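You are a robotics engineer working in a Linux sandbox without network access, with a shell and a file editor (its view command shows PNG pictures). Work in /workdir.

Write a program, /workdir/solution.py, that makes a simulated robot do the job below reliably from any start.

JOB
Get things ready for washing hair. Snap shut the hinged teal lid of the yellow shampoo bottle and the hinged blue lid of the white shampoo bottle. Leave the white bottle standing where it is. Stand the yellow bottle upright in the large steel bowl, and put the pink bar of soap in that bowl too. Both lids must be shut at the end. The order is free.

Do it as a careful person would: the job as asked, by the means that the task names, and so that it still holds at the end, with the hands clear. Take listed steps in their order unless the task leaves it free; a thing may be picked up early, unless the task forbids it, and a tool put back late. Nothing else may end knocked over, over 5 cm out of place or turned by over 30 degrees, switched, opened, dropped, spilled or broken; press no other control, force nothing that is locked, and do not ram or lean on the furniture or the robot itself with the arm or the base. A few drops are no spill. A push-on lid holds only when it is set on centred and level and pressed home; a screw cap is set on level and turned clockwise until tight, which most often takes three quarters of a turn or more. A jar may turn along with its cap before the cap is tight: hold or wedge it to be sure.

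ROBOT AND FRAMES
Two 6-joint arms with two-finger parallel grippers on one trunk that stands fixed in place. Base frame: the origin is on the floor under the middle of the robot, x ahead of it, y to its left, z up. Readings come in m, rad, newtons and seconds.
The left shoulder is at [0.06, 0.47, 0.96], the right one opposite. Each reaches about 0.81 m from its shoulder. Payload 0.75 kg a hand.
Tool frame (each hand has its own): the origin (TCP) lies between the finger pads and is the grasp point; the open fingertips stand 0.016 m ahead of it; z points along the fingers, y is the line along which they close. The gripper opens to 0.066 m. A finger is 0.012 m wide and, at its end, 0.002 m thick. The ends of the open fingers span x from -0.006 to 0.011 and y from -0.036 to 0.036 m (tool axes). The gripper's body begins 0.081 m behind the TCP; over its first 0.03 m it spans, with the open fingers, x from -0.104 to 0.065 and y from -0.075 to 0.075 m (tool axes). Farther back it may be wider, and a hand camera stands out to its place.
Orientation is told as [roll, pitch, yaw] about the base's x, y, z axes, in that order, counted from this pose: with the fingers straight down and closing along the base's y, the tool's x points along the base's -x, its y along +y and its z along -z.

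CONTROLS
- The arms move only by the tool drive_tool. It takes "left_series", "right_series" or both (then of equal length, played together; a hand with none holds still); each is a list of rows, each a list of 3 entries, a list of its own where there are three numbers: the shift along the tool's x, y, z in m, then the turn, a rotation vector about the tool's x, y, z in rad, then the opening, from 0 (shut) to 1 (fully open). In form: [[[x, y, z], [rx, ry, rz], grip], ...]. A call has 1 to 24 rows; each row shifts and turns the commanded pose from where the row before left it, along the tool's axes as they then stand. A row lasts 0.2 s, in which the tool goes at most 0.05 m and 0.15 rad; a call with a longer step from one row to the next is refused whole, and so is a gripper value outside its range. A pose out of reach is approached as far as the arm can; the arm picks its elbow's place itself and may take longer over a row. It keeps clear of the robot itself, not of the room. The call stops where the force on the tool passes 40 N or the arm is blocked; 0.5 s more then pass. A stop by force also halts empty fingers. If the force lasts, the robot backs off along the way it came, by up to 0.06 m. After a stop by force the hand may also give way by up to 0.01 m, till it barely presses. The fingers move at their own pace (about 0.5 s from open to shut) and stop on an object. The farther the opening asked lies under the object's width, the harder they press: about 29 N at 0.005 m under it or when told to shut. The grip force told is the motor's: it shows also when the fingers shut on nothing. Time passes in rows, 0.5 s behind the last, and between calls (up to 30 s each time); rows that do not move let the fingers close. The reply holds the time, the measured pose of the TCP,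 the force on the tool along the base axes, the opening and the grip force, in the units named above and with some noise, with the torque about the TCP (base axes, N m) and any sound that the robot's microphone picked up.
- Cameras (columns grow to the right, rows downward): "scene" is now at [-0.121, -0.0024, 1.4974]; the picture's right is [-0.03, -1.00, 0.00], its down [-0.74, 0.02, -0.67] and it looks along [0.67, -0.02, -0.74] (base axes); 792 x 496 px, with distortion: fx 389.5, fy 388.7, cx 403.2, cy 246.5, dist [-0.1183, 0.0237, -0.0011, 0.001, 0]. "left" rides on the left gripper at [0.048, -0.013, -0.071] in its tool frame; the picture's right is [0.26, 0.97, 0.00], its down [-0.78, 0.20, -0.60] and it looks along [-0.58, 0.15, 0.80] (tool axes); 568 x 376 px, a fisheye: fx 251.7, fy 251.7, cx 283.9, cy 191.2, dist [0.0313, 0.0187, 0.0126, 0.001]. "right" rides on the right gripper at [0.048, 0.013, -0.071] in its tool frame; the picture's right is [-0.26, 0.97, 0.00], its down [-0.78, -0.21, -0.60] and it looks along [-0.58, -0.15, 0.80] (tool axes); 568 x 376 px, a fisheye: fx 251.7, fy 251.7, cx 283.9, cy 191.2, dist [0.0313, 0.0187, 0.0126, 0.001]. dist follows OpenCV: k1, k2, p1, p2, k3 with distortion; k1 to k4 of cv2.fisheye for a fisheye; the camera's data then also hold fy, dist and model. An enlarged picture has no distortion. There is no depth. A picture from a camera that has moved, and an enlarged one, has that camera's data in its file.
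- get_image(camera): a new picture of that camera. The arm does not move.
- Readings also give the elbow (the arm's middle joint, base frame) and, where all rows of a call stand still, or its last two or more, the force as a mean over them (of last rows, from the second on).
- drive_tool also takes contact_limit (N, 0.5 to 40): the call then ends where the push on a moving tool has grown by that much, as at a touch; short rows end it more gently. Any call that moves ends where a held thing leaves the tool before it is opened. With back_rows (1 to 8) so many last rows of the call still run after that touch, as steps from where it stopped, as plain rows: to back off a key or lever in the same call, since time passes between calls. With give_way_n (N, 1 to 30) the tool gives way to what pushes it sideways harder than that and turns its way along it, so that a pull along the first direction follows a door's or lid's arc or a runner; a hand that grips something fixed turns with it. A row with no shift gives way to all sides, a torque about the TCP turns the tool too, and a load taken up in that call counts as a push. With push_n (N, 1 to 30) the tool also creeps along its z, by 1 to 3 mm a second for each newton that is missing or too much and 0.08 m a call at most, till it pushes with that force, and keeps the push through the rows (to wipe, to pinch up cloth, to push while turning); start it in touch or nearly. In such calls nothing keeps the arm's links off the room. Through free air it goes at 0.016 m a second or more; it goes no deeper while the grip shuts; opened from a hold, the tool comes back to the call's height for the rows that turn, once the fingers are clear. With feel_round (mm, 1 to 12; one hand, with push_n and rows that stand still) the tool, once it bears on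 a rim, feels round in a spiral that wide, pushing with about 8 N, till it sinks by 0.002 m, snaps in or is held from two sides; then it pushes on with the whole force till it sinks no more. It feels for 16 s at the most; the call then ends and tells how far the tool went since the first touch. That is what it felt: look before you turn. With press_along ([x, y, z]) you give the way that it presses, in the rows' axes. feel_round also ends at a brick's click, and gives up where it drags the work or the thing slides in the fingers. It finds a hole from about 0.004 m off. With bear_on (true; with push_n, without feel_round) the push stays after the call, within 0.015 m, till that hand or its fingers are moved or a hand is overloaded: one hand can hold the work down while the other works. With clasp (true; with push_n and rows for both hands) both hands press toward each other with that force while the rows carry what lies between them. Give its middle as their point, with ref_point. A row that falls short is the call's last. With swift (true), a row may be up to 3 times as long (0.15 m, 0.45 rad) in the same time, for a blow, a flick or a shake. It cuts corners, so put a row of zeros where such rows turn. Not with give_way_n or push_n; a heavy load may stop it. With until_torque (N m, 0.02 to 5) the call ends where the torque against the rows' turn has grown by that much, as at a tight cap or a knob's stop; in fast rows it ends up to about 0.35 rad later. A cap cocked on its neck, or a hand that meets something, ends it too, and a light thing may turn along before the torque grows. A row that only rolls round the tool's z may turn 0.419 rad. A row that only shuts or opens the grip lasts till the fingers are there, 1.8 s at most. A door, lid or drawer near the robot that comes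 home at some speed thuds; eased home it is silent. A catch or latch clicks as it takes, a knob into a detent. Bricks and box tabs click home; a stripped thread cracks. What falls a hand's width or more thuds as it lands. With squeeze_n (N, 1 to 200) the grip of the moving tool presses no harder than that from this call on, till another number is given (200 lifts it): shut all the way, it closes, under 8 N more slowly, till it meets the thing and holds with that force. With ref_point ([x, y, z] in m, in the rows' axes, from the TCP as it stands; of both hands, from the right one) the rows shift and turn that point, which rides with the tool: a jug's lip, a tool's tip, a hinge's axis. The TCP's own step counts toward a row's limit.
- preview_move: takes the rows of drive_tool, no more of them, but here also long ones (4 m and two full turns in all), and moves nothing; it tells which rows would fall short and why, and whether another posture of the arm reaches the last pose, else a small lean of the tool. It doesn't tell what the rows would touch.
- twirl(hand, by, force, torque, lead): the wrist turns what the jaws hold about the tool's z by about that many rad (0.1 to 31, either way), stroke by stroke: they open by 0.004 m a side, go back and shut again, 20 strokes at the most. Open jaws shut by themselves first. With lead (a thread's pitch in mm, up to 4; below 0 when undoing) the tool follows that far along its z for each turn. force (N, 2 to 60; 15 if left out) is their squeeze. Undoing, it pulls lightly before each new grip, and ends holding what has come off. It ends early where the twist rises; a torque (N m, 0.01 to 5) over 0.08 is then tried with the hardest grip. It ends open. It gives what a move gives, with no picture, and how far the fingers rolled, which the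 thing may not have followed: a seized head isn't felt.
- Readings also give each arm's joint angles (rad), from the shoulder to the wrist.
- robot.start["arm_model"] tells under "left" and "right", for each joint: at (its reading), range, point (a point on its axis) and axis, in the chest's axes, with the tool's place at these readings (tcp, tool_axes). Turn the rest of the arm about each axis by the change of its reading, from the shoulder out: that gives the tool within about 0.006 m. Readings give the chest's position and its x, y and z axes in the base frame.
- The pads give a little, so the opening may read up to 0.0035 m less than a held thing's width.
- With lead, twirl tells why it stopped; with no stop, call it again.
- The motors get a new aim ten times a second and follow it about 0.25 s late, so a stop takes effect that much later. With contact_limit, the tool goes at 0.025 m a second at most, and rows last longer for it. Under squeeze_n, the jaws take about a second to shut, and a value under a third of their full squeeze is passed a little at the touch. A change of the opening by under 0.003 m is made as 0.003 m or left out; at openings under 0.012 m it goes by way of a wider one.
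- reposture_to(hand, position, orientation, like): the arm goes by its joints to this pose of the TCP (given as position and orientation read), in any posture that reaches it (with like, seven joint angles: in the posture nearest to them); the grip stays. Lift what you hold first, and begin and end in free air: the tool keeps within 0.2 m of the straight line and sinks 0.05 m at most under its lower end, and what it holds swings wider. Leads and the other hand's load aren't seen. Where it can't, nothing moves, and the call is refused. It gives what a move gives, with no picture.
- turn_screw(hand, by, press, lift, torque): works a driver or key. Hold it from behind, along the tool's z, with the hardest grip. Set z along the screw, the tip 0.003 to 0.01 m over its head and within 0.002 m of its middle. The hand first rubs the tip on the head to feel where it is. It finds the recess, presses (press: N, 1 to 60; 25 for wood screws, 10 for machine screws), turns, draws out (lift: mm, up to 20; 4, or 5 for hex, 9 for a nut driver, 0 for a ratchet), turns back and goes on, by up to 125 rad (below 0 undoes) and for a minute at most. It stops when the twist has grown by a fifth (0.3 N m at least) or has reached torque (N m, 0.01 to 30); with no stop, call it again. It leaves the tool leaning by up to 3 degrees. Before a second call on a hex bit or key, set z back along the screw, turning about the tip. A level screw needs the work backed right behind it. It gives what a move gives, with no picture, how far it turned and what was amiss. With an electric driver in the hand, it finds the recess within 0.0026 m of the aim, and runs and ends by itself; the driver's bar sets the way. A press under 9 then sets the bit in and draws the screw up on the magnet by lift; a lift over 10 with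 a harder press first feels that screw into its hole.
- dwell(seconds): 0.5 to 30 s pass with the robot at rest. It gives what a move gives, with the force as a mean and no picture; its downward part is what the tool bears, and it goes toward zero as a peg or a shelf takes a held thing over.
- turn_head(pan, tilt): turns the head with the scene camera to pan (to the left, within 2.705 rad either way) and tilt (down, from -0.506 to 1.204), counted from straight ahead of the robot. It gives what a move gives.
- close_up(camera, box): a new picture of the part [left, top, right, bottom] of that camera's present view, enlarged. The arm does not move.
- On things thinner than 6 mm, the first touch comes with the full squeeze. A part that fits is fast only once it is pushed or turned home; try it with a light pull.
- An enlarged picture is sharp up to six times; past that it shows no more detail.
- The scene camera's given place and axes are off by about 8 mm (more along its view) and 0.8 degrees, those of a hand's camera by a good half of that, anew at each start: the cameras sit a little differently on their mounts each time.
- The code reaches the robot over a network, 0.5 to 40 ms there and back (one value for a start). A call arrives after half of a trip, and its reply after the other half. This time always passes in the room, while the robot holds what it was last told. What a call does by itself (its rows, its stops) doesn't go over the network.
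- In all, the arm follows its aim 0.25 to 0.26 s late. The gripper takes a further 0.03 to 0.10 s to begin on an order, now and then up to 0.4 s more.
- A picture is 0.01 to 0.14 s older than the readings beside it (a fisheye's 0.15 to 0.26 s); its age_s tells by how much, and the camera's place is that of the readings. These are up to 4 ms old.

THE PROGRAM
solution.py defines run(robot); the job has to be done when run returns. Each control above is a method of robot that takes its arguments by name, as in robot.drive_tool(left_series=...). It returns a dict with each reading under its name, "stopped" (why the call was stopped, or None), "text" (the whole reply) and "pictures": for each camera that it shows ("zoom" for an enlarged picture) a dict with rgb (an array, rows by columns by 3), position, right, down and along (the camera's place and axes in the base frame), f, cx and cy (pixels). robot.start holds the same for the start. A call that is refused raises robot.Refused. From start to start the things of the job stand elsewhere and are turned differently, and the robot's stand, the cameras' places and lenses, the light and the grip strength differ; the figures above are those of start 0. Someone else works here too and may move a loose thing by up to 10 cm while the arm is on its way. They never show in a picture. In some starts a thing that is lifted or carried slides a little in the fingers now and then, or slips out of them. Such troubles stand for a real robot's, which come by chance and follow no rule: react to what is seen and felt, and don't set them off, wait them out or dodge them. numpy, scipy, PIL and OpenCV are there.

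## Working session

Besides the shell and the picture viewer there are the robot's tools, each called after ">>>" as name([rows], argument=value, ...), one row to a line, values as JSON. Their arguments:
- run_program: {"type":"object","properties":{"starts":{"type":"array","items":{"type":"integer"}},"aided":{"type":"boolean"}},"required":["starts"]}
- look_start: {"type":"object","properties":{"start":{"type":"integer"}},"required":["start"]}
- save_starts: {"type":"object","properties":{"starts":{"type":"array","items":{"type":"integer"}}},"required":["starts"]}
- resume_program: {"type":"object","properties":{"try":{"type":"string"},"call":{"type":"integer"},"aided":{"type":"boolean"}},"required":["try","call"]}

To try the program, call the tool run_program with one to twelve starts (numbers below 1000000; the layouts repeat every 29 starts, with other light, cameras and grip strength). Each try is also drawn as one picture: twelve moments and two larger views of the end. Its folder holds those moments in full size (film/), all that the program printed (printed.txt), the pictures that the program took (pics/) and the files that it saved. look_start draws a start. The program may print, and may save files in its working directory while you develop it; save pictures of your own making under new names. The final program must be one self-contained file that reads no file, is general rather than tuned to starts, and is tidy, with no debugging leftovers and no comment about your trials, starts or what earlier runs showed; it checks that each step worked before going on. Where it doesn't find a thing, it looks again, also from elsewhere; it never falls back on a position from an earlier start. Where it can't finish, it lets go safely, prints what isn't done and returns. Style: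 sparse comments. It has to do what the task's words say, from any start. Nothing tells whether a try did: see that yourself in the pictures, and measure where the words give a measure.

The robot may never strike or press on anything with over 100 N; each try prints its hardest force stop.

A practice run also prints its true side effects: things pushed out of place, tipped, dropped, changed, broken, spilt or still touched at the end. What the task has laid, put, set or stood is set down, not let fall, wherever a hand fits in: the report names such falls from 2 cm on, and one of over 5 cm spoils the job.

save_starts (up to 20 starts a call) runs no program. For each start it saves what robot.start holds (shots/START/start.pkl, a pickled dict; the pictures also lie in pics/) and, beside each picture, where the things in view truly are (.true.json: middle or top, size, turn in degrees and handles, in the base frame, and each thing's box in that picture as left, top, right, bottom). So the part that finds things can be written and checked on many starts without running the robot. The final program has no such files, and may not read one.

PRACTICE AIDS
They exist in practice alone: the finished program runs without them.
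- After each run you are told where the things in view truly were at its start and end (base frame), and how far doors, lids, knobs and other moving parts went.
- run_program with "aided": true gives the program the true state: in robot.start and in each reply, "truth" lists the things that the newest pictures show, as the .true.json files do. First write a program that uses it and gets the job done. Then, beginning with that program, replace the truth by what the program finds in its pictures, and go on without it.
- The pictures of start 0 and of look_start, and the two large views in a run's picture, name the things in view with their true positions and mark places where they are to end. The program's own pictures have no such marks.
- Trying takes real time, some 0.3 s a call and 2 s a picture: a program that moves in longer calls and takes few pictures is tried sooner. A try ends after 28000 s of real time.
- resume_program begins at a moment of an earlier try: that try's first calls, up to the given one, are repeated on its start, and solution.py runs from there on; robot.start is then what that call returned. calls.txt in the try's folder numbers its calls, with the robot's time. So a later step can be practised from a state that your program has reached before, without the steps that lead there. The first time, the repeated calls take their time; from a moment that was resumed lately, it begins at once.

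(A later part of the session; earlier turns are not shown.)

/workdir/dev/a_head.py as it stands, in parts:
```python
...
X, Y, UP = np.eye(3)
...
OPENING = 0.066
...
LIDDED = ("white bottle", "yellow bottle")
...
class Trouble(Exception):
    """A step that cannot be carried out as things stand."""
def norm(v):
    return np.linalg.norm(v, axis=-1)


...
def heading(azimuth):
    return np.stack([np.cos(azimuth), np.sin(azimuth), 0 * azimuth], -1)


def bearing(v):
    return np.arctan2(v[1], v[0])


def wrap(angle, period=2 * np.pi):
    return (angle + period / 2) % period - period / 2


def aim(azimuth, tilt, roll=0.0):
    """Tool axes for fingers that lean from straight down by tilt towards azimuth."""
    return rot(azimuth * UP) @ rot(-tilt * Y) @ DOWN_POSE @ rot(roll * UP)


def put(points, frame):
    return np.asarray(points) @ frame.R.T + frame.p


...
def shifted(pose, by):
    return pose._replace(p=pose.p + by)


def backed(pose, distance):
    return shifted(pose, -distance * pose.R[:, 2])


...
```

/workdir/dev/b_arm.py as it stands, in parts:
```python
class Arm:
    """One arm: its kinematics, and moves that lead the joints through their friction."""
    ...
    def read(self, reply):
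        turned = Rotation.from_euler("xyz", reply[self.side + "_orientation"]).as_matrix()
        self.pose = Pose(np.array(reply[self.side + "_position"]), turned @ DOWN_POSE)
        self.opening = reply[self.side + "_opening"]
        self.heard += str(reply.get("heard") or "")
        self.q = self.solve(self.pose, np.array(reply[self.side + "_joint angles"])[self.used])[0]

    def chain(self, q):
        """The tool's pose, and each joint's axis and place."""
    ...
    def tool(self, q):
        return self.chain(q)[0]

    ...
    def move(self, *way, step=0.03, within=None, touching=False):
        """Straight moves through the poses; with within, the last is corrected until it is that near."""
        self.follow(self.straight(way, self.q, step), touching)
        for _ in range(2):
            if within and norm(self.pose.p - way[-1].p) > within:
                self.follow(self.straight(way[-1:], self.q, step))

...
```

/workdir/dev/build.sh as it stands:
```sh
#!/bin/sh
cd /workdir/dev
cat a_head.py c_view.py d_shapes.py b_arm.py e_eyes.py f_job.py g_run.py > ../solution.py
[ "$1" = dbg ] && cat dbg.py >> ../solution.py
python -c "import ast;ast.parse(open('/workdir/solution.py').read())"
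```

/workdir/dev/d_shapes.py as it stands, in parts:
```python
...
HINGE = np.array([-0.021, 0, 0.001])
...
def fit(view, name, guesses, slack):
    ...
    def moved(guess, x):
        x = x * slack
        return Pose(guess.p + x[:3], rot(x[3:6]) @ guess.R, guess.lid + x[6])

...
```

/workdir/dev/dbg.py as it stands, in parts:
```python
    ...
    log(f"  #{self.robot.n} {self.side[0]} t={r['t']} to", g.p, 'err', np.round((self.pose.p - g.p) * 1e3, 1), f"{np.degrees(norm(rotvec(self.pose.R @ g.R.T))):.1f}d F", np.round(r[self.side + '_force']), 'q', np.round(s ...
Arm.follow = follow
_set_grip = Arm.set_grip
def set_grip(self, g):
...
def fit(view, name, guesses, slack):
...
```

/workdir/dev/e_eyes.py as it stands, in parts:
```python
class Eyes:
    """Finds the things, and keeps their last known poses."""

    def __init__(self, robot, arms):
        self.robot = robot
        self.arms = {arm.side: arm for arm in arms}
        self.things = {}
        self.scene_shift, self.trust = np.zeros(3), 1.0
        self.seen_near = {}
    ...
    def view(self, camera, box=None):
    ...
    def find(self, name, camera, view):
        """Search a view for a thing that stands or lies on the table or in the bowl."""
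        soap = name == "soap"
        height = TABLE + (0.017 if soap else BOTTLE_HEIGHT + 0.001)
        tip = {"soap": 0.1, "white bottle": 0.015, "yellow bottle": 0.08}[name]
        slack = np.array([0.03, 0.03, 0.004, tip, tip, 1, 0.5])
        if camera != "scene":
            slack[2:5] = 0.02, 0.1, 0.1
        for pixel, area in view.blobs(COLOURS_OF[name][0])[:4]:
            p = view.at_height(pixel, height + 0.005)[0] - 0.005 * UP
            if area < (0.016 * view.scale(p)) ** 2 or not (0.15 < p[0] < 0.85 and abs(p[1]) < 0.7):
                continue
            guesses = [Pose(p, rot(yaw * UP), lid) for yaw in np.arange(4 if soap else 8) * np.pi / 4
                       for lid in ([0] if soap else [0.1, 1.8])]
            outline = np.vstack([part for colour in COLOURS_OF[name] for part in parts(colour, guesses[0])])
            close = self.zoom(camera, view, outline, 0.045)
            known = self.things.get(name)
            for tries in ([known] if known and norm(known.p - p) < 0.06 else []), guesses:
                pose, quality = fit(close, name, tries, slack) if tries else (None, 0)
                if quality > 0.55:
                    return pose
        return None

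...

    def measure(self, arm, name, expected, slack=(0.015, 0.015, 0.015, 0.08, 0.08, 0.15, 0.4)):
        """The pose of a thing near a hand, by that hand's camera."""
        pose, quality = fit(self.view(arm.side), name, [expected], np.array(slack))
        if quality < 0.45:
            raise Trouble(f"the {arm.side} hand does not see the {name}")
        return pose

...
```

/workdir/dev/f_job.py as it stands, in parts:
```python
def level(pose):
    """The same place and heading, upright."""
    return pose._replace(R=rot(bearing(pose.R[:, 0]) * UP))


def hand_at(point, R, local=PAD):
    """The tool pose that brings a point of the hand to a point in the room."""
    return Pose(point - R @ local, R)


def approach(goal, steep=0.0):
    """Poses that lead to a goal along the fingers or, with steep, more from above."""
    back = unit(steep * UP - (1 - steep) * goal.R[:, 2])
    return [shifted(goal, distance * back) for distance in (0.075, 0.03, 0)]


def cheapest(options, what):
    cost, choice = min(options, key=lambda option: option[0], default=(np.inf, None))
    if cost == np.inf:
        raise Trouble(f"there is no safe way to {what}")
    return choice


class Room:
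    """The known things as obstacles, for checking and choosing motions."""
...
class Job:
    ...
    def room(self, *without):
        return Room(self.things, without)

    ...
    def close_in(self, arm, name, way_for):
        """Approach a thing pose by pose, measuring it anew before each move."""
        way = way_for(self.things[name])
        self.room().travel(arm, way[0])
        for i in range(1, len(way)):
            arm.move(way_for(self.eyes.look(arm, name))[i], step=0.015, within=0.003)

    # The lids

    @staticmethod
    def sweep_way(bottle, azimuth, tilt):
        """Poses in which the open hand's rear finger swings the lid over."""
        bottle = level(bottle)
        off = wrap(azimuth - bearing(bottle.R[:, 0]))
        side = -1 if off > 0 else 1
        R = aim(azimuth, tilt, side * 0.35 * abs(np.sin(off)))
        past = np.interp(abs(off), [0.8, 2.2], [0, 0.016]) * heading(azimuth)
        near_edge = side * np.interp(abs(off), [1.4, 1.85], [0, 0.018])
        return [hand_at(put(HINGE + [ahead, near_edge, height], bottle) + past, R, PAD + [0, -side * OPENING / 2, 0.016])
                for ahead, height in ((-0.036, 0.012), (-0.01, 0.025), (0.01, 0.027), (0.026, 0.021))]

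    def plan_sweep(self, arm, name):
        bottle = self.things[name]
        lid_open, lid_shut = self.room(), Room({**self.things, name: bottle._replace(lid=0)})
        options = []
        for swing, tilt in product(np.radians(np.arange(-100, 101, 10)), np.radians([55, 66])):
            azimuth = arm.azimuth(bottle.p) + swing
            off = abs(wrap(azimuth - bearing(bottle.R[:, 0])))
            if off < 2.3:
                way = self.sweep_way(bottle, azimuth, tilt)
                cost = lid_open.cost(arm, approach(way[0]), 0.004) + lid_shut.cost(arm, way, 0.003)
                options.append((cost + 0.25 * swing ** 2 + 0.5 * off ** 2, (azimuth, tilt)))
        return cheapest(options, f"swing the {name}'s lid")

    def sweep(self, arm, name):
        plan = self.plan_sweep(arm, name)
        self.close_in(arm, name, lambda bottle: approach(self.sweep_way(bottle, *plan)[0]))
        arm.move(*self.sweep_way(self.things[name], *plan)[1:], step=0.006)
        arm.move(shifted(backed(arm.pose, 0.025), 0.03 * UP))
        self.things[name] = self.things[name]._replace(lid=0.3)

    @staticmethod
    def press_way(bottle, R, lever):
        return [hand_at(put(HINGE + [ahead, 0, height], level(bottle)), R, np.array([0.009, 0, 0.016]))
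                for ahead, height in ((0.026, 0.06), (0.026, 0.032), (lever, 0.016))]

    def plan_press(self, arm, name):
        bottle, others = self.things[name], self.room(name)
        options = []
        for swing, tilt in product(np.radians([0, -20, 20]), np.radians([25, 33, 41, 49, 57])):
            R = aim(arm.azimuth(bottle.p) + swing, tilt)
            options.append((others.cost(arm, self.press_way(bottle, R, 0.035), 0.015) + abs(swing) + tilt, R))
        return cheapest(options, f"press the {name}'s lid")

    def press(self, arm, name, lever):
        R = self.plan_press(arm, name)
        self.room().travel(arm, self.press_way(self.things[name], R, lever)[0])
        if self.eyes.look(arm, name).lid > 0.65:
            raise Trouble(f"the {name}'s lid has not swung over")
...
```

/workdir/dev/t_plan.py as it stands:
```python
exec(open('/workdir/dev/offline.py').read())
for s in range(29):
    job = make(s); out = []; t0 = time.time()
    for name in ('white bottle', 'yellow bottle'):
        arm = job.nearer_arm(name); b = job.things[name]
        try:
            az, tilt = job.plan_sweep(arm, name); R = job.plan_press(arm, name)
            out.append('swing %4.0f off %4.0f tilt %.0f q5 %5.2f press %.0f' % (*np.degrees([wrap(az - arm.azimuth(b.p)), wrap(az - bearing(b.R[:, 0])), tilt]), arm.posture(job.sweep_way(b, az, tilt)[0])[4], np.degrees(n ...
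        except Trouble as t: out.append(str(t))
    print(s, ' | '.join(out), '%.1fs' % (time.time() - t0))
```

```bash
cd /workdir; for s in 1 3 5 6; do awk '/> take_bottle/{f=1} f' runs/018_start$s/log.txt | grep "^  #.* to " | sed 's/err.*d F/F/; s/dq.*op/op/' | cut -c1-130 | sed -n 4,11p; echo; done
```

```text
  #110 l t=157.1 to [0.544 0.179 1.048] F [-13.  12.  -2.] q [ 1.72 -1.2   0.44  1.38] op 0.0658 
  #112 l t=159.9 to [0.545 0.18  1.07 ] F [  2.  -1. -13.] q [ 1.69 -1.07  0.46  1.25] op 0.0389 y[0.548, 0.191, 0.955] y82 t1
  #114 l t=162.1 to [0.545 0.18  1.195] F [-12.  11. -15.] q [ 1.31 -0.63  0.74  0.71] op 0.0389 y[0.547, 0.188, 1.09] y81 t0
  #115 l t=165.5 to [ 0.483 -0.037  1.193] F [-21.  24. -20.] q [ 0.72 -0.03  0.82  0.01] op 0.0389 y[0.481, -0.032, 1.089] y42 t2
  #121 l t=168.8 to [ 0.483 -0.041  1.103] F [ 18. -24.   2.] q [ 1.15 -0.04  0.44  0.03] op 0.0389 y[0.489, -0.034, 0.989] y43 t1
  #122 l t=170.3 to [ 0.483 -0.041  1.073] F [ 18. -24.   0.] q [ 1.22 -0.03  0.36  0.03] op 0.0389 y[0.483, -0.035, 0.968] y43 t1
  #123 l t=172.8 to [ 0.51  -0.069  1.058] F [-20.  23. -10.] q [ 0.99 -0.01  0.43  0.01] op 0.0386 s[0.539, -0.093, 0.869] y-133 
  #128 l t=178.6 to [ 0.477 -0.028  1.097] F [ 16. -19.   6.] q [ 1.25  0.01  0.37 -0.01] op 0.0658 y[0.504, -0.054, 0.951] y43 t0

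  #89 l t=123.2 to [0.602 0.337 1.057] F [ -0.   0. -11.] q [ 1.27  1.11  1.26 -1.6 ] op 0.0416 y[0.604, 0.341, 0.96] y98 t1
  #91 l t=125.3 to [0.602 0.337 1.182] F [-27.  -3. -17.] q [ 0.79  1.04  1.48 -1.21] op 0.0416 y[0.602, 0.341, 1.095] y97 t1
  #92 l t=130.8 to [ 0.468 -0.078  1.188] F [-17.  27. -17.] q [ 0.71 -0.17  0.7   0.21] op 0.042 y[0.468, -0.083, 1.089] y120 t3
  #98 l t=134.2 to [ 0.464 -0.078  1.099] F [ 16. -25.   1.] q [ 1.08 -0.26  0.4   0.29] op 0.042 y[0.472, -0.075, 0.998] y120 t0
  #99 l t=135.7 to [ 0.464 -0.078  1.069] F [ 16. -22.   0.] q [ 1.17 -0.32  0.32  0.36] op 0.042 y[0.47, -0.073, 0.973] y120 t0
  #100 l t=138.2 to [ 0.491 -0.051  1.053] F [ 14. -22.  -1.] q [ 1.23 -0.09  0.25  0.12] op 0.042 s[0.531, -0.027, 0.869] y-64 t6
  #106 l t=144.4 to [ 0.453 -0.011  1.083] F [ 13. -17.   2.] q [ 1.5  -0.06  0.18  0.08] op 0.0658 y[0.488, -0.054, 0.951] y120 t
  #107 l t=149.3 to [0.25 0.52 1.2 ] F [ 5. -0. -4.] q [ 1.5   0.02  2.07 -0.28] op 0.0658 

  #109 l t=153.5 to [0.505 0.107 1.063] F [  0.  -1. -13.] q [ 1.47 -1.13  0.88  1.46] op 0.0381 y[0.498, 0.107, 0.958] y-74 t1
  #111 l t=155.7 to [0.505 0.107 1.188] F [-14.  19. -16.] q [ 1.05 -0.91  1.11  1.04] op 0.0381 y[0.5, 0.107, 1.096] y-73 t1
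  #112 l t=159.7 to [ 0.335 -0.137  1.188] F [-13.  29. -18.] q [ 0.71 -0.04  0.81  0.02] op 0.0381 y[0.328, -0.136, 1.096] y-137 
  #118 l t=163.1 to [ 0.338 -0.15   1.098] F [ 15. -30.   2.] q [ 1.02 -0.06  0.51  0.04] op 0.0381 y[0.34, -0.146, 0.999] y-136 t
  #119 l t=164.6 to [ 0.338 -0.15   1.069] F [ 13. -29.   0.] q [ 1.11 -0.07  0.43  0.06] op 0.0381 y[0.334, -0.148, 0.98] y-137 t
  #120 l t=167.7 to [ 0.365 -0.187  1.047] F [-15.  30. -10.] q [ 0.8  -0.01  0.51 -0.01] op 0.0381 s[0.398, -0.215, 0.869] y-126 
  #129 l t=177.3 to [ 0.344 -0.139  1.078] F [ 11. -24.   4.] q [ 1.18  0.    0.35 -0.02] op 0.066 y[0.362, -0.177, 0.951] y-137 t
  #131 l t=183.6 to [0.25 0.52 1.2 ] F [10.  0. 10.] q [ 1.5   0.02  2.06 -0.27] op 0.066 

  #93 l t=131.2 to [0.56  0.304 1.066] F [  3.  -1. -11.] q [ 1.87  1.09  0.33 -1.22] op 0.0426 y[0.56, 0.304, 0.957] y-35 t1
  #95 l t=133.4 to [0.56  0.303 1.191] F [  2.  -0. -14.] q [ 1.52  0.52  0.62 -0.59] op 0.0426 y[0.561, 0.304, 1.09] y-35 t0
  #96 l t=137.3 to [0.556 0.043 1.19 ] F [-24.  21. -21.] q [ 0.65  0.1   0.93 -0.09] op 0.0426 y[0.553, 0.049, 1.093] y-48 t4
  #102 l t=140.8 to [0.574 0.023 1.1  ] F [ 26. -21.   3.] q [ 1.03  0.22  0.48 -0.25] op 0.0426 y[0.579, 0.025, 0.992] y-49 t0
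  #103 l t=142.2 to [0.574 0.023 1.07 ] F [ 22. -16.  -1.] q [ 1.15  0.25  0.38 -0.28] op 0.0426 y[0.575, 0.027, 0.974] y-48 t1 b[
  #104 l t=145.2 to [ 0.544 -0.004  1.055] F [ 12. -11.  -4.] q [ 1.2   0.03  0.32 -0.06] op 0.0426 s[0.521, -0.035, 0.869] y-37 t
  #108 l t=150.1 to [0.508 0.036 1.091] F [ 16. -16.   3.] q [ 1.43  0.01  0.29 -0.05] op 0.0655 
  #109 l t=154.7 to [0.25 0.52 1.2 ] F [11.  1. 11.] q [ 1.5   0.02  2.06 -0.28] op 0.0655 
```

```bash
cd /workdir/dev; python - <<'EOF'
import re
s = open('f_job.py').read()
a = s.index('    @staticmethod\n    def sweep_way'); b = s.index('    @staticmethod\n    def press_way')
s = s[:a] + '''    @staticmethod
    def sweep_way(bottle, azimuth, tilt, higher=0.0):
        """Poses in which the open hand's rear finger swings the lid over.

        The bottle tips easily, so the finger slides up the lid until that stands upright and only then sinks.
        """
        bottle = level(bottle)
        off = wrap(azimuth - bearing(bottle.R[:, 0]))
        side = -1 if off > 0 else 1
        R = aim(azimuth, tilt, side * 0.35 * abs(np.sin(off)))
        corner = np.array([np.interp(R[:, 0] @ bottle.R[:, 0], [-0.15, 0.1], [0, 0.009]), -side * OPENING / 2, 0.016])
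        past = np.interp(abs(off), [0.8, 2.2], [0, 0.016]) * heading(azimuth)
        near_edge = side * np.interp(abs(off), [1.4, 1.85], [0, 0.016])
        return [hand_at(put(HINGE + [ahead, near_edge, height + higher], bottle) + past, R, corner)
                for ahead, height in ((-0.032, 0.007), (-0.008, 0.03), (0, 0.033), (0.008, 0.032), (0.017, 0.027),
                                      (0.026, 0.021))]

    def plan_sweep(self, arm, name):
        bottle = self.things[name]
        lid_open, lid_shut = self.room(), Room({**self.things, name: bottle._replace(lid=0)})
        options = []
        for swing, tilt in product(np.radians(np.arange(-100, 101, 10)), np.radians([55, 66])):
            azimuth = arm.azimuth(bottle.p) + swing
            off = abs(wrap(azimuth - bearing(bottle.R[:, 0])))
            if off < 2.3:
                way = self.sweep_way(bottle, azimuth, tilt)
                cost = lid_open.cost(arm, approach(way[0]), 0.004) + lid_shut.cost(arm, way, 0.003)
                options.append((cost + 0.25 * swing ** 2 + 0.5 * off ** 2, (azimuth, tilt)))
        return cheapest(options, f"swing the {name}'s lid")

    def sweep(self, arm, name):
        plan = self.plan_sweep(arm, name)
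        self.close_in(arm, name, lambda bottle: approach(self.sweep_way(bottle, *plan)[0]))
        way = self.sweep_way(self.things[name], *plan)
        arm.move(*way[1:4], step=0.007, touching=True)
        if self.eyes.measure(arm, name, self.things[name]).lid > 1.4:
            arm.move(*way[2::-1], step=0.006)
            raise Trouble(f"the {name}'s lid does not follow the finger")
        arm.move(*way[4:], step=0.007)
        arm.move(shifted(backed(arm.pose, 0.025), 0.03 * UP))

''' + s[b:]
open('f_job.py', 'w').write(s)

s = open('d_shapes.py').read()
s = s.replace("guess.lid + x[6])", "abs(guess.lid + x[6]))")
open('d_shapes.py', 'w').write(s)

s = open('e_eyes.py').read()
s = s.replace('''        pose, quality = fit(self.view(arm.side), name, [expected], np.array(slack))
''', '''        pose, quality = fit(self.view(arm.side), name, lid_guesses(expected, slack), np.array(slack))
''')
s = s.replace('''            for tries in ([known] if known and norm(known.p - p) < 0.06 else []), guesses:
                pose, quality = fit(close, name, tries, slack) if tries else (None, 0)
                if quality > 0.55:
                    return pose
''', '''            if known and norm(known.p - p) < 0.06:
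                pose, quality = fit(close, name, lid_guesses(known, slack), slack)
                if quality > 0.85:
                    return pose
                guesses.append(known)
            pose, quality = fit(close, name, guesses, slack)
            if quality > 0.55:
                return pose
''')
s = s.replace("slack = np.array([0.03, 0.03, 0.004, tip, tip, 1, 0.5])", "slack = np.array([0.03, 0.03, 0.004, tip, tip, 1, 0.01 if soap else 0.5])")
s = s.replace('''class Eyes:''', '''def lid_guesses(pose, slack):
    return [pose._replace(lid=lid) for lid in (0.1, 0.9, 1.8)] if slack[6] > 0.1 else [pose]


class Eyes:''')
s = s.replace('''slack=(0.015, 0.015, 0.015, 0.08, 0.08, 0.15, 0.4)):
        """The pose of a thing near a hand, by that hand's camera."""
''', '''slack=None):
        """The pose of a thing near a hand, by that hand's camera."""
        slack = slack or (0.015, 0.015, 0.015, 0.08, 0.08, 0.15, 0.4 if name in LIDDED else 0.01)
''')
open('e_eyes.py', 'w').write(s)

s = open('dbg.py').read()
s = s.replace('''Arm.follow = follow
''', '''    tau(self)
def tau(self):
    r = self.robot.last; tool, axes, points = self.chain(self.q)
    J = np.vstack([np.cross(axes, tool.p - points).T, axes.T]); t = J.T @ np.r_[r[self.side + '_force'], r[self.side + '_torque']]
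    print(self.robot.n, self.sign, int(bool(self.holds)), *self.q.round(4), *self.lead.round(2), *t.round(3), *r[self.side + '_force'], file=TAU)
TAU = open('tau.txt', 'w', buffering=1)
Arm.follow = follow
''')
open('dbg.py', 'w').write(s)
EOF
./build.sh dbg; python t_plan.py | cut -c1-150
```

```text
0 swing  -20 off    4 tilt 55 q5  0.55 press 33 | swing  -20 off    6 tilt 55 q5  0.59 press 25 0.9s
1 swing  -20 off   -1 tilt 55 q5  0.68 press 33 | swing   20 off   -2 tilt 55 q5  0.55 press 33 0.8s
2 swing  -20 off    3 tilt 55 q5  0.60 press 25 | swing  -70 off   70 tilt 66 q5  1.58 press 25 0.8s
3 swing  -20 off    4 tilt 55 q5  0.55 press 33 | swing   20 off   -1 tilt 55 q5  0.55 press 33 0.8s
4 swing  -20 off   -1 tilt 55 q5  0.68 press 33 | swing  -50 off   37 tilt 55 q5  1.27 press 41 0.8s
5 swing    0 off    5 tilt 55 q5  0.49 press 25 | swing  -60 off   63 tilt 66 q5  1.42 press 33 0.8s
6 swing  -20 off    4 tilt 55 q5  0.55 press 33 | swing  -70 off   37 tilt 55 q5  1.61 press 25 0.7s
7 swing  -30 off    1 tilt 55 q5  0.77 press 33 | swing  -40 off    6 tilt 55 q5  1.03 press 25 0.9s
8 swing  -30 off    1 tilt 55 q5  0.77 press 33 | swing    0 off   11 tilt 55 q5  0.35 press 41 0.8s
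9 swing  -20 off    4 tilt 55 q5  0.55 press 33 | swing   40 off  -12 tilt 55 q5  1.00 press 41 0.8s
10 swing  -20 off    1 tilt 55 q5  0.56 press 25 | swing   30 off  -13 tilt 55 q5  0.79 press 33 0.9s
11 swing  -20 off    3 tilt 55 q5  0.60 press 25 | swing   40 off  -27 tilt 55 q5  1.04 press 25 1.0s
12 swing  -20 off    6 tilt 55 q5  0.56 press 25 | swing  -80 off   79 tilt 66 q5  1.74 press 25 0.8s
13 swing  -20 off   -1 tilt 55 q5  0.68 press 33 | swing   30 off   -3 tilt 55 q5  0.77 press 33 0.8s
14 swing  -20 off    6 tilt 55 q5  0.56 press 25 | swing  -30 off    5 tilt 55 q5  0.79 press 25 1.0s
15 swing  -20 off    6 tilt 55 q5  0.56 press 25 | swing   40 off  -27 tilt 55 q5  1.02 press 41 0.8s
16 swing  -20 off    3 tilt 55 q5  0.60 press 25 | swing   10 off    5 tilt 55 q5  0.47 press 25 1.0s
17 swing  -20 off    8 tilt 55 q5  0.57 press 41 | swing   40 off   -9 tilt 55 q5  1.00 press 33 0.8s
18 swing    0 off   22 tilt 55 q5  0.38 press 41 | swing  -40 off   26 tilt 55 q5  1.03 press 41 0.7s
19 swing  -20 off    8 tilt 55 q5  0.57 press 41 | swing   40 off   -8 tilt 55 q5  1.02 press 25 0.9s
20 swing  -20 off   -1 tilt 55 q5  0.85 press 25 | swing  -80 off   74 tilt 66 q5  1.74 press 25 1.0s
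21 swing  -20 off   -1 tilt 55 q5  0.68 press 33 | swing  -30 off   13 tilt 55 q5  0.79 press 41 0.8s
22 swing    0 off   13 tilt 55 q5  0.35 press 41 | swing   40 off  -27 tilt 55 q5  1.02 press 33 0.8s
23 swing  -20 off    6 tilt 55 q5  0.56 press 25 | swing  -70 off   99 tilt 66 q5  1.55 press 25 0.7s
24 swing  -20 off    6 tilt 55 q5  0.56 press 25 | swing  -50 off   23 tilt 55 q5  1.33 press 25 0.9s
25 swing  -20 off   -1 tilt 55 q5  0.68 press 33 | swing  -50 off   52 tilt 66 q5  1.22 press 41 0.7s
26 swing  -20 off    6 tilt 55 q5  0.56 press 25 | swing   40 off  -10 tilt 55 q5  1.07 press 25 1.0s
27 swing  -20 off   -1 tilt 55 q5  0.68 press 33 | swing   40 off  -21 tilt 55 q5  1.01 press 41 0.8s
28 swing  -20 off   -1 tilt 55 q5  0.68 press 33 | swing    0 off    2 tilt 55 q5  0.34 press 33 0.8s
```

>>> run_program(starts=[2,12,20,23,18,24,28,9], aided=true)

```text
start 2: the program ran to its end; ended at 197 s after 148 calls; force stops 0; side effects: none; picture: runs/020_start2/film.png
truly, at the start (base frame, m): shampoo bottle flip lid middle [0.452, -0.29, 1.066], turned to 100.0 degrees (shut 0.0, open 150.0); junior shampoo bottle flip lid middle [0.558, 0.253, 1.064], turned to 110.0 degrees (shut 0.0, open 150.0); junior shampoo bottle middle [0.527, 0.245, 0.947], turned -76.0 degrees; steel mixing bowl middle [0.422, -0.066, 0.912], turned 176.0 degrees; bar of soap middle [0.358, 0.247, 0.865], turned -94.0 degrees; shampoo bottle middle [0.48, -0.29, 0.947], turned 90.0 degrees; bottle cap middle [0.675, 0.39, 0.94], turned -72.0 degrees; left bulb wall of the serum bottle middle [0.641, 0.663, 0.948], slid to -0.0 (shut 0.0, open 0.004); right bulb wall of the serum bottle middle [0.639, 0.667, 0.948], slid to -0.0 (shut 0.0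, open 0.004)
truly, at the end (base frame, m): shampoo bottle flip lid middle [0.48, -0.29, 1.05], turned to -0.0 degrees (shut 0.0, open 150.0); junior shampoo bottle flip lid middle [0.405, -0.077, 1.054], turned to -0.0 degrees (shut 0.0, open 150.0); junior shampoo bottle middle [0.406, -0.077, 0.951], turned -57.0 degrees; steel mixing bowl middle [0.425, -0.065, 0.912], turned 176.0 degrees; bar of soap middle [0.451, -0.053, 0.869], turned -67.0 degrees; shampoo bottle middle [0.48, -0.29, 0.947], turned 90.0 degrees
truly, parts that move: shampoo bottle flip lid turns from 0 (shut) to 150 (open) degrees: 100 at the start, -0 to 100 on the way, -0 at the end; junior shampoo bottle flip lid turns from 0 (shut) to 150 (open) degrees: 110 at the start, 0 to 110 on the way, -0 at the end; left bulb wall of the serum bottle slides from 0 (shut) to 4 (open) mm: -0 at the start, -0 to -0 on the way, -0 at the end; right bulb wall of the serum bottle slides from 0 (shut) to 4 (open) mm: -0 at the start, -0 to -0 on the way, -0 at the end; right table drawer slides from 0 (shut) to 320 (open) mm: 0 at the start, 0 to 0 on the way, 0 at the end; right bulb wall of the blue bottle slides from 0 (shut) to 4 (open) mm: -0 at the start, -0 to -0 on the way, -0 at the end; left bulb wall of the blue bottle slides from 0 (shut) to 4 (open) mm: -0 at the start, -0 to -0 on the way, -0 at the end; left table drawer slides from 0 (shut) to 320 (open) mm: 0 at the start, 0 to 0 on the way, 0 at the end
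Done.

start 12: the program ran to its end; ended at 162 s after 120 calls; force stops 0; side effects: none; picture: runs/020_start12/film.png
truly, at the start (base frame, m): shampoo bottle flip lid middle [0.502, -0.24, 1.066], turned to 100.0 degrees (shut 0.0, open 150.0); junior shampoo bottle flip lid middle [0.55, 0.326, 1.064], turned to 110.0 degrees (shut 0.0, open 150.0); junior shampoo bottle middle [0.519, 0.324, 0.947], turned -87.0 degrees; steel mixing bowl middle [0.456, -0.056, 0.912], turned 180.0 degrees; bar of soap middle [0.525, 0.178, 0.865], turned 102.0 degrees; shampoo bottle middle [0.53, -0.24, 0.947], turned 90.0 degrees
truly, at the end (base frame, m): shampoo bottle flip lid middle [0.53, -0.24, 1.05], turned to -0.0 degrees (shut 0.0, open 150.0); junior shampoo bottle flip lid middle [0.473, -0.046, 1.054], turned to -0.0 degrees (shut 0.0, open 150.0); junior shampoo bottle middle [0.474, -0.045, 0.951], turned -63.0 degrees; steel mixing bowl middle [0.455, -0.056, 0.912], turned 180.0 degrees; bar of soap middle [0.429, -0.068, 0.869], turned 114.0 degrees
truly, parts that move: shampoo bottle flip lid turns from 0 (shut) to 150 (open) degrees: 100 at the start, -0 to 100 on the way, -0 at the end; junior shampoo bottle flip lid turns from 0 (shut) to 150 (open) degrees: 110 at the start, -0 to 110 on the way, -0 at the end; right table drawer slides from 0 (shut) to 320 (open) mm: 0 at the start, 0 to 0 on the way, 0 at the end; left bulb wall of the blue bottle slides from 0 (shut) to 4 (open) mm: -0 at the start, -0 to -0 on the way, -0 at the end; right bulb wall of the blue bottle slides from 0 (shut) to 4 (open) mm: -0 at the start, -0 to -0 on the way, -0 at the end; left table drawer slides from 0 (shut) to 320 (open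) mm: 0 at the start, 0 to 0 on the way, 0 at the end; left bulb wall of the serum bottle slides from 0 (shut) to 4 (open) mm: -0 at the start, -0 to -0 on the way, -0 at the end
Done.

start 20: the program ran to its end; ended at 170 s after 122 calls; force stops 0; side effects: none; picture: runs/020_start20/film.png
truly, at the start (base frame, m): shampoo bottle flip lid middle [0.402, -0.34, 1.066], turned to 100.0 degrees (shut 0.0, open 150.0); junior shampoo bottle flip lid middle [0.433, 0.262, 1.064], turned to 110.0 degrees (shut 0.0, open 150.0); junior shampoo bottle middle [0.402, 0.265, 0.947], turned -95.0 degrees; steel mixing bowl middle [0.357, -0.122, 0.912], turned -86.0 degrees; bar of soap middle [0.334, 0.144, 0.865], turned -100.0 degrees; shampoo bottle middle [0.43, -0.34, 0.947], turned 90.0 degrees; left bulb wall of the serum bottle middle [0.591, 0.612, 0.948], slid to -0.0 (shut 0.0, open 0.004); right bulb wall of the serum bottle middle [0.589, 0.617, 0.948], slid to -0.0 (shut 0.0, open 0.004); funnel middle [0.614, -0.154, 0.963], turned -100.0 degrees; bottle cap middle [0.625, 0.34, 0.94], turned -72.0 degrees; dropper middle [0.59, 0.615, 0.898], turned -70.0 degrees; bottle cap middle [0.645, 0.515, 0.925], turned -65.0 degrees; hair oil bottle middle [0.59, 0.615, 0.889], turned -70.0 degrees
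truly, at the end (base frame, m): shampoo bottle flip lid middle [0.431, -0.34, 1.05], turned to -0.0 degrees (shut 0.0, open 150.0); junior shampoo bottle flip lid middle [0.377, -0.114, 1.054], turned to -0.0 degrees (shut 0.0, open 150.0); junior shampoo bottle middle [0.377, -0.114, 0.951], turned -70.0 degrees; steel mixing bowl middle [0.357, -0.122, 0.912], turned -86.0 degrees; bar of soap middle [0.331, -0.134, 0.869], turned -66.0 degrees; shampoo bottle middle [0.43, -0.34, 0.947], turned 90.0 degrees; left bulb wall of the serum bottle middle [0.591, 0.612, 0.948], slid to -0.0 (shut 0.0, open 0.004)
truly, parts that move: shampoo bottle flip lid turns from 0 (shut) to 150 (open) degrees: 100 at the start, -0 to 100 on the way, -0 at the end; junior shampoo bottle flip lid turns from 0 (shut) to 150 (open) degrees: 110 at the start, -0 to 110 on the way, -0 at the end; left bulb wall of the serum bottle slides from 0 (shut) to 4 (open) mm: -0 at the start, -0 to -0 on the way, -0 at the end; right bulb wall of the serum bottle slides from 0 (shut) to 4 (open) mm: -0 at the start, -0 to -0 on the way, -0 at the end; right table drawer slides from 0 (shut) to 320 (open) mm: 0 at the start, 0 to 0 on the way, 0 at the end; right bulb wall of the blue bottle slides from 0 (shut) to 4 (open) mm: -0 at the start, -0 to -0 on the way, -0 at the end; left bulb wall of the blue bottle slides from 0 (shut) to 4 (open) mm: -0 at the start, -0 to -0 on the way, -0 at the end; left table drawer slides from 0 (shut) to 320 (open) mm: 0 at the start, 0 to 0 on the way, 0 at the end
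Done.

start 23: the program ran to its end; ended at 158 s after 116 calls; force stops 0; side effects: none; picture: runs/020_start23/film.png
truly, at the start (base frame, m): shampoo bottle flip lid middle [0.502, -0.24, 1.066], turned to 100.0 degrees (shut 0.0, open 150.0); junior shampoo bottle flip lid middle [0.535, 0.215, 1.064], turned to 110.0 degrees (shut 0.0, open 150.0); junior shampoo bottle middle [0.505, 0.225, 0.947], turned -108.0 degrees; steel mixing bowl middle [0.472, -0.011, 0.912], turned 160.0 degrees; bar of soap middle [0.385, 0.291, 0.865], turned -125.0 degrees; shampoo bottle middle [0.53, -0.24, 0.947], turned 90.0 degrees
truly, at the end (base frame, m): shampoo bottle flip lid middle [0.53, -0.24, 1.05], turned to -0.0 degrees (shut 0.0, open 150.0); junior shampoo bottle flip lid middle [0.495, 0.001, 1.054], turned to -0.0 degrees (shut 0.0, open 150.0); junior shampoo bottle middle [0.495, 0.001, 0.951], turned -70.0 degrees; steel mixing bowl middle [0.472, -0.011, 0.912], turned 160.0 degrees; bar of soap middle [0.443, -0.02, 0.869], turned 107.0 degrees
truly, parts that move: shampoo bottle flip lid turns from 0 (shut) to 150 (open) degrees: 100 at the start, -0 to 100 on the way, -0 at the end; junior shampoo bottle flip lid turns from 0 (shut) to 150 (open) degrees: 110 at the start, 0 to 110 on the way, -0 at the end; right table drawer slides from 0 (shut) to 320 (open) mm: 0 at the start, 0 to 0 on the way, 0 at the end; left bulb wall of the blue bottle slides from 0 (shut) to 4 (open) mm: -0 at the start, -0 to -0 on the way, -0 at the end; left table drawer slides from 0 (shut) to 320 (open) mm: 0 at the start, 0 to 0 on the way, 0 at the end; right bulb wall of the blue bottle slides from 0 (shut) to 4 (open) mm: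 -0 at the start, -0 to -0 on the way, -0 at the end
Done.

start 18: the program ran to its end; ended at 184 s after 142 calls; force stops 0; side effects: none; picture: runs/020_start18/film.png
truly, at the start (base frame, m): shampoo bottle flip lid middle [0.602, -0.24, 1.066], turned to 100.0 degrees (shut 0.0, open 150.0); junior shampoo bottle flip lid middle [0.631, 0.308, 1.064], turned to 110.0 degrees (shut 0.0, open 150.0); junior shampoo bottle middle [0.634, 0.277, 0.947], turned 5.0 degrees; steel mixing bowl middle [0.602, -0.018, 0.912], turned 3.0 degrees; bar of soap middle [0.487, 0.325, 0.865], turned -114.0 degrees
truly, at the end (base frame, m): shampoo bottle flip lid middle [0.63, -0.24, 1.05], turned to -0.0 degrees (shut 0.0, open 150.0); junior shampoo bottle flip lid middle [0.588, 0.002, 1.054], turned to -0.0 degrees (shut 0.0, open 150.0); junior shampoo bottle middle [0.588, 0.003, 0.951], turned 33.0 degrees; steel mixing bowl middle [0.602, -0.018, 0.912], turned 3.0 degrees; bar of soap middle [0.624, -0.036, 0.869], turned 48.0 degrees
truly, parts that move: shampoo bottle flip lid turns from 0 (shut) to 150 (open) degrees: 100 at the start, -0 to 100 on the way, -0 at the end; junior shampoo bottle flip lid turns from 0 (shut) to 150 (open) degrees: 110 at the start, -0 to 110 on the way, -0 at the end; right table drawer slides from 0 (shut) to 320 (open) mm: 0 at the start, 0 to 0 on the way, 0 at the end; left bulb wall of the blue bottle slides from 0 (shut) to 4 (open) mm: -0 at the start, -0 to -0 on the way, -0 at the end; right bulb wall of the blue bottle slides from 0 (shut) to 4 (open) mm: -0 at the start, -0 to -0 on the way, -0 at the end; left table drawer slides from 0 (shut) to 320 (open) mm: 0 at the start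, 0 to 0 on the way, 0 at the end; left bulb wall of the serum bottle slides from 0 (shut) to 4 (open) mm: -0 at the start, -0 to -0 on the way, -0 at the end
Trouble: the soap is not where it was
Done.

start 24: the program ran to its end; ended at 24 s after 63 calls; force stops 0; side effects: none; picture: runs/020_start24/film.png
truly, at the start (base frame, m): shampoo bottle flip lid middle [0.502, -0.24, 1.066], turned to 100.0 degrees (shut 0.0, open 150.0); junior shampoo bottle flip lid middle [0.425, 0.347, 1.064], turned to 110.0 degrees (shut 0.0, open 150.0); junior shampoo bottle middle [0.422, 0.316, 0.947], turned -6.0 degrees; steel mixing bowl middle [0.504, -0.022, 0.912], turned 87.0 degrees; bar of soap middle [0.447, 0.203, 0.865], turned -84.0 degrees; shampoo bottle middle [0.53, -0.24, 0.947], turned 90.0 degrees
truly, at the end (base frame, m): shampoo bottle flip lid middle [0.502, -0.24, 1.066], turned to 100.0 degrees (shut 0.0, open 150.0); junior shampoo bottle flip lid middle [0.425, 0.347, 1.064], turned to 110.0 degrees (shut 0.0, open 150.0); junior shampoo bottle middle [0.422, 0.316, 0.947], turned -6.0 degrees; steel mixing bowl middle [0.504, -0.022, 0.912], turned 87.0 degrees; bar of soap middle [0.447, 0.203, 0.865], turned -84.0 degrees
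truly, parts that move: shampoo bottle flip lid turns from 0 (shut) to 150 (open) degrees: 100 at the start, 100 to 100 on the way, 100 at the end; junior shampoo bottle flip lid turns from 0 (shut) to 150 (open) degrees: 110 at the start, 110 to 110 on the way, 110 at the end
Trouble: cannot find the bowl
Trouble: cannot find the bowl
Trouble: cannot find the bowl
Trouble: cannot find the bowl
Trouble: cannot find the bowl
Trouble: cannot find the bowl
Trouble: cannot find the bowl
Trouble: cannot find the bowl
Trouble: cannot find the bowl
Trouble: cannot find the bowl
Trouble: cannot find the bowl
Trouble: cannot find the bowl
CRASH KeyError('bowl')

start 28: the program ran to its end; ended at 177 s after 143 calls; force stops 0; side effects: shampoo is still touched; shampoo lid is still touched; picture: runs/020_start28/film.png
truly, at the start (base frame, m): shampoo bottle flip lid middle [0.552, -0.29, 1.066], turned to 100.0 degrees (shut 0.0, open 150.0); junior shampoo bottle flip lid middle [0.581, 0.299, 1.064], turned to 110.0 degrees (shut 0.0, open 150.0); junior shampoo bottle middle [0.611, 0.288, 0.947], turned 70.0 degrees; steel mixing bowl middle [0.555, -0.069, 0.912], turned 177.0 degrees; bar of soap middle [0.565, 0.174, 0.865], turned -141.0 degrees; shampoo bottle middle [0.58, -0.29, 0.947], turned 90.0 degrees
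truly, at the end (base frame, m): shampoo bottle flip lid middle [0.58, -0.29, 1.05], turned to -0.0 degrees (shut 0.0, open 150.0); junior shampoo bottle flip lid middle [0.61, 0.287, 1.196], turned to -0.0 degrees (shut 0.0, open 150.0); junior shampoo bottle middle [0.608, 0.288, 1.093], turned 69.0 degrees; steel mixing bowl middle [0.555, -0.069, 0.912], turned 177.0 degrees; bar of soap middle [0.568, -0.062, 0.869], turned -144.0 degrees; bottle cap middle [0.775, 0.39, 0.94], turned -72.0 degrees; vanilla extract bottle middle [0.775, 0.39, 0.897], turned -72.0 degrees; bottle cap middle [0.83, 0.48, 0.925], turned -78.0 degrees; bottle cap middle [0.868, 0.057, 0.946], turned -80.0 degrees; bottle cap middle [0.795, 0.565, 0.925], turned -65.0 degrees; rosemary oil bottle middle [0.83, 0.48, 0.889], turned -78.0 degrees; left table drawer middle [0.608, 0.3, 0.751], slid to 0.0 (shut 0.0, open 0.32); bottle cap middle [0.92, 0.073, 0.946], turned 22.0 degrees
truly, parts that move: shampoo bottle flip lid turns from 0 (shut) to 150 (open) degrees: 100 at the start, -0 to 100 on the way, -0 at the end; junior shampoo bottle flip lid turns from 0 (shut) to 150 (open) degrees: 110 at the start, 0 to 110 on the way, -0 at the end; right table drawer slides from 0 (shut) to 320 (open) mm: 0 at the start, 0 to 0 on the way, 0 at the end; left bulb wall of the blue bottle slides from 0 (shut) to 4 (open) mm: -0 at the start, -0 to -0 on the way, -0 at the end; right bulb wall of the blue bottle slides from 0 (shut) to 4 (open) mm: -0 at the start, -0 to -0 on the way, -0 at the end; left table drawer slides from 0 (shut) to 320 (open) mm: 0 at the start, 0 to 0 on the way, 0 at the end; left bulb wall of the serum bottle slides from 0 (shut) to 4 (open) mm: -0 at the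 start, -0 to -0 on the way, -0 at the end; right bulb wall of the serum bottle slides from 0 (shut) to 4 (open) mm: -0 at the start, -0 to -0 on the way, -0 at the end
Trouble: the left hand does not see the soap
Trouble: the left arm cannot reach there
Trouble: the left arm cannot reach there
Trouble: the left arm cannot reach there
Trouble: the left arm cannot reach there
Trouble: the left arm cannot reach there
Trouble: the left arm cannot reach there
Trouble: the left arm cannot reach there
Trouble: the left arm cannot reach there
Not done: put down the yellow bottle; stand the yellow bottle in the bowl

start 9: the program ran to its end; ended at 160 s after 128 calls; force stops 0; side effects: none; picture: runs/020_start9/film.png
truly, at the start (base frame, m): shampoo bottle flip lid middle [0.552, -0.24, 1.066], turned to 100.0 degrees (shut 0.0, open 150.0); junior shampoo bottle flip lid middle [0.604, 0.301, 1.064], turned to 110.0 degrees (shut 0.0, open 150.0); junior shampoo bottle middle [0.629, 0.32, 0.947], turned 127.0 degrees; steel mixing bowl middle [0.522, -0.029, 0.912], turned 95.0 degrees; bar of soap middle [0.478, 0.181, 0.865], turned -175.0 degrees; shampoo bottle middle [0.58, -0.24, 0.947], turned 90.0 degrees
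truly, at the end (base frame, m): shampoo bottle flip lid middle [0.58, -0.24, 1.05], turned to -0.0 degrees (shut 0.0, open 150.0); junior shampoo bottle flip lid middle [0.54, -0.014, 1.054], turned to -0.0 degrees (shut 0.0, open 150.0); junior shampoo bottle middle [0.539, -0.014, 0.951], turned 129.0 degrees; steel mixing bowl middle [0.523, -0.03, 0.912], turned 95.0 degrees; bar of soap middle [0.504, -0.053, 0.869], turned 142.0 degrees
truly, parts that move: shampoo bottle flip lid turns from 0 (shut) to 150 (open) degrees: 100 at the start, -0 to 100 on the way, -0 at the end; junior shampoo bottle flip lid turns from 0 (shut) to 150 (open) degrees: 110 at the start, -0 to 110 on the way, -0 at the end; right table drawer slides from 0 (shut) to 320 (open) mm: 0 at the start, 0 to 0 on the way, 0 at the end; left bulb wall of the blue bottle slides from 0 (shut) to 4 (open) mm: -0 at the start, -0 to -0 on the way, -0 at the end; right bulb wall of the blue bottle slides from 0 (shut) to 4 (open) mm: -0 at the start, -0 to -0 on the way, -0 at the end; left table drawer slides from 0 (shut) to 320 (open) mm: 0 at the start, 0 to 0 on the way, 0 at the end; left bulb wall of the serum bottle slides from 0 (shut) to 4 (open) mm: -0 at the start, -0 to -0 on the way, -0 at the end
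Done.
```

```bash
cd /workdir
for s in 2 12 20 23 18 28 9; do echo "s$s: $(awk '/> sweep /{f=1;n=0} f&&/ to /{n++; if(n>=4&&n<=7){sub(/.*op 0.06[0-9]*/,""); printf "%s |", $0}} /> press/{if(f)printf " || "; f=0}' runs/020_start$s/log.txt)"; done | cut -c1-250; grep survey runs/020_start24/log.txt | head -2; awk '/> take_soap/{f=1} f' runs/020_start28/log.txt | sed 's/err.*d F/F/; s/dq.*op/op/' | cut -c1-190 | head -52 | tail -42; grep -B6 -A3 "TROUBLE" runs/020_start18/log.txt | cut -c1-200 | head -12
```

```text
s2:  wlid 57.2 | wlid 5.1 |  | ||  ylid 54.5 | ylid 20.5 |  | || 
s12:  wlid 59.0 | wlid 10.5 |  | ||   |  | ylid 54.3 | ylid 20.0 | || 
s20:  wlid 54.1 | wlid 5.0 |  | ||  ylid 55.2 | ylid 18.8 |  | || 
s23:   |  | wlid 60.2 | wlid 4.9 | ||  ylid 59.6 | ylid 11.2 | ylid 11.1 | || 
s18:  wlid 58.1 | wlid 5.0 | wlid 5.1 | ||  ylid 60.6 | ylid 12.1 | ylid 11.1 | || 
s28:  wlid 58.8 | wlid 5.1 |  | ||  ylid 55.9 | ylid 9.7 |  | || 
s9:  wlid 60.2 | wlid 9.2 |  | ||   | ylid 51.6 | ylid 5.1 |  | || 
  survey: missing ['bowl'] score 0.22 shift [0. 0. 0.] 
  survey: missing ['bowl'] score 0.22 shift [0. 0. 0.] 
> take_stock
  #72 l t=84.1 to [0.558 0.178 0.976] F [-2.  1. -9.] q [ 0.81 -0.51  1.48  1.33] op 0.0656 
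  #74 l t=91.6 to [0.25 0.52 1.2 ] F [-2.  1.  3.] q [ 1.5   0.02  2.07 -0.28] op 0.0656 
  fit22 white bottle q=1.00 p [ 0.58  -0.291  1.041] yaw -12 up [ 3.  -0.5] lid 5 moved [-2.7  1.  -0. ] | err [-0.5 -1.  -4.3] -12.1d lid -0.0 0.1s
  fit23 yellow bottle q=1.00 p [0.602 0.286 1.051] yaw -20 up [ 0.6 -0.7] lid 3 moved [-5.7 -2.4  1.9] | err [-9.6 -1.5  6.3] 0.7d lid -0.0 0.1s
  fit24 soap q=1.00 p [0.475 0.151 0.872] yaw 41 up [-0.2 -2.1] lid 0 moved [-0.7 -0.7  5.5] | err [-9.7 -0.8  7.5] 3.0d lid 0 0.1s
  survey: missing [] score 0.58 shift [-0.001 -0.02  -0.007] bowl err [-4. -1.] 
> take_soap
> plan_soap
< plan_soap 1.1s (Pose(p=([ 0.016, -0. , 0.008]), R=([[ 1., -0., 0.], [-0., -1., 0.], [ 0., 0., -1.]]), lid=0.0), 0)
  #81 l t=100.2 to [0.487 0.162 0.956] F [-11.   7.  -1.] q [ 0.94 -0.02  1.54 -1.81] op 0.0656 
  fit25 soap q=1.00 p [0.485 0.154 0.871] yaw 34 up [-3.3 -6.3] lid 0 moved [ 9.5  3.1 -1.7] | err [-0.2  2.3  5.7] -4.0d lid 0 0.0s
  #83 l t=102.0 to [0.498 0.163 0.909] F [ 3. -3.  6.] q [ 1.03 -0.    1.43 -1.93] op 0.0656 
  #84 l t=103.1 to [0.498 0.163 0.909] F [-10.   8.   0.] q [ 1.02  0.    1.42 -1.94] op 0.0656 
  fit26 soap q=1.00 p [0.485 0.154 0.869] yaw 33 up [-1.6 -4.7] lid 0 moved [ 0.  -0.6 -1.7] | err [-0.2  1.7  4.1] -5.2d lid 0 0.0s
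  #86 l t=104.7 to [0.498 0.162 0.877] F [ 4. -3.  5.] q [ 1.07 -0.01  1.35 -1.96] op 0.0656 
> grasp soap
  #87 grip 0.0 0.0522 29.7 s[0.483, 0.153, 0.865] y-142 t3
  #88 l t=108.2 to [0.498 0.163 0.951] F [ -2.   1. -10.] q [ 0.9  -0.01  1.56 -1.96] op 0.0522 s[0.483, 0.153, 0.936] y-143 t3
  fit27 soap q=0.97 p [0.482 0.154 0.937] yaw 32 up [ 1.9 -0.9] lid 0 moved [-2.   0.2 -3.9] | err [-0.8  0.8  0.9] -4.8d lid 0 0.0s
> deliver_soap
> plan_meeting
< plan_meeting 0.4s ((-0.6546758719342014), (Pose(p=([0.536, 0.014, 1.14 ]), R=([[ 0.985, 0. , 0.174], [ 0.174, -0. , -0.985], [-0. , 1. , -0. ]]), lid=0.0), Pose(p=([-0.016, -0. , -0.009]),
> hand_over
  #91 l t=116.1 to [0.536 0.014 1.139] F [-3.  1.  2.] q [ 1.13 -1.47 -0.88 -0.17] op 0.0522 s[0.521, 0.005, 1.141] y-170 t94
  fit28 soap q=0.95 p [0.521 0.002 1.139] yaw 8 up [-7.9 56.7] lid 0 moved [ 0.6 -1.7  0.9] | err [ 0.3 -3.4 -2.3] -2.1d lid 0 0.0s
  #93 r t=120.9 to [ 0.491 -0.083  1.135] F [ 1. -2.  5.] q [ 1.59  1.85  0.95 -0.42] op 0.066 s[0.522, 0.005, 1.14] y-170 t94
  fit29 soap q=1.00 p [0.514 0.008 1.14 ] yaw 14 up [-13.6  55.6] lid 0 moved [-7.   6.6  1.1] | err [-7.8  3.2 -0.3] 3.9d lid 0 0.0s
  #95 r t=122.7 to [ 0.497 -0.034  1.139] F [-18. -10.  -3.] q [ 1.33  1.77  0.97 -0.24] op 0.066 s[0.522, 0.005, 1.139] y-170 t94
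  fit30 soap q=1.00 p [0.514 0.009 1.139] yaw 12 up [-12.3  56. ] lid 0 moved [ 0.2  0.6 -1.1] | err [-7.5  3.8 -0.3] 2.4d lid 0 0.0s
  #97 r t=123.9 to [ 0.501 -0.003  1.139] F [-18. -13.  -4.] q [ 1.24  1.7   0.87 -0.16] op 0.066 s[0.522, 0.005, 1.139] y-170 t93
> grasp soap
  #98 grip 0.0 0.0514 31.9 s[0.522, 0.005, 1.138] y-170 t94
  #99 grip 1.0 0.066 0.0 s[0.523, 0.006, 1.137] y-170 t94
  #100 l t=128.6 to [0.524 0.096 1.135] F [ 20. -10.   0.] q [ 1.42 -1.41 -1.03 -0.29] op 0.066 
  #102 l t=135.9 to [0.25 0.52 1.2 ] F [11.  2. 10.] q [ 1.5   0.01  2.07 -0.25] op 0.066 
  fit31 soap q=0.98 p [0.52  0.013 1.136] yaw 11 up [-11.1  56.2] lid 0 moved [ 5.1  3.8 -2.5] | err [-3.4  6.6 -0.9] 1.2d lid 0 0.0s
> lay_soap
  #104 r t=139.3 to [ 0.518 -0.097  1.032] F [-24. -21.  -7.] q [ 0.69  0.    1.45 -0.  ] op 0.052 s[0.533, -0.079, 1.024] y-142 t177
  fit32 soap q=1.00 p [ 0.535 -0.083  1.021] yaw 38 up [-1.3  1.2] lid 0 moved [-2.2  0.9  2. ] | err [ 2.  -4.4 -2.7] 0.5d lid 0 0.0s
  survey: missing [] score 0.51 shift [-0.001 -0.02  -0.004] bowl err [ 1. -2.] s[0.533, -0.079, 1.025] y-142 t177
  #108 r t=142.7 to [ 0.55  -0.076  0.901] F [5. 5. 5.] q [ 0.8  -0.    1.16 -0.  ] op 0.052 s[0.567, -0.061, 0.896] y-143 t177
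> plan_soap
< plan_soap 1.5s (Pose(p=([-0.022, 0. , 0.008]), R=([[ 1., -0., 0.], [-0., -1., 0.], [ 0., 0., -1.]]), lid=0.0), 0)
  #66 l t=80.5 to [0.48  0.309 0.953] err [ 1.4  2.3 -4.3] 0.9d F [-9.  4.  0.] q [ 1.45 -0.01  1.34 -1.59] dq 0.01 op 0.0661 s[0.492, 0.353, 0.865] y-114 t0
  fit20 soap q=1.00 p [0.488 0.319 0.869] yaw 64 up [ 0.9 -4.4] lid 0 moved [ -1.3 -10.   -0.8] | err [ -5.2 -37.    4.4] -2.2d lid 0 0.0s
  #68 l t=82.1 to [0.478 0.299 0.907] err [-1.3 -0.4 -0.2] 0.6d F [ 4. -1.  7.] q [ 1.54  0.01  1.21 -1.65] dq 0.01 op 0.0661 s[0.497, 0.379, 0.865] y-114 t0
  fit21 soap q=0.98 p [0.498 0.376 0.868] yaw 66 up [ 0.8 -3.3] lid 0 moved [10.3 57.  -1.2] | err [ 1.  -3.   3.2] -0.1d lid 0 0.0s
< take_soap TROUBLE the soap is not where it was
> take_stock
  #70 l t=86.1 to [0.25 0.52 1.2 ] err [-1.4 -0.7  0.7] 0.8d F [ 1. -2. -9.] q [ 1.5   0.01  2.06 -0.26] dq 0.01 op 0.0661 
  fit22 white bottle q=1.00 p [ 0.637 -0.241  1.051] yaw 4 up [2.2 0.4] lid 5 moved [ 7.  -2.3  4.7] | err [ 7.2 -1.4  6.1] 4.1d lid -0.0 0.1s
```

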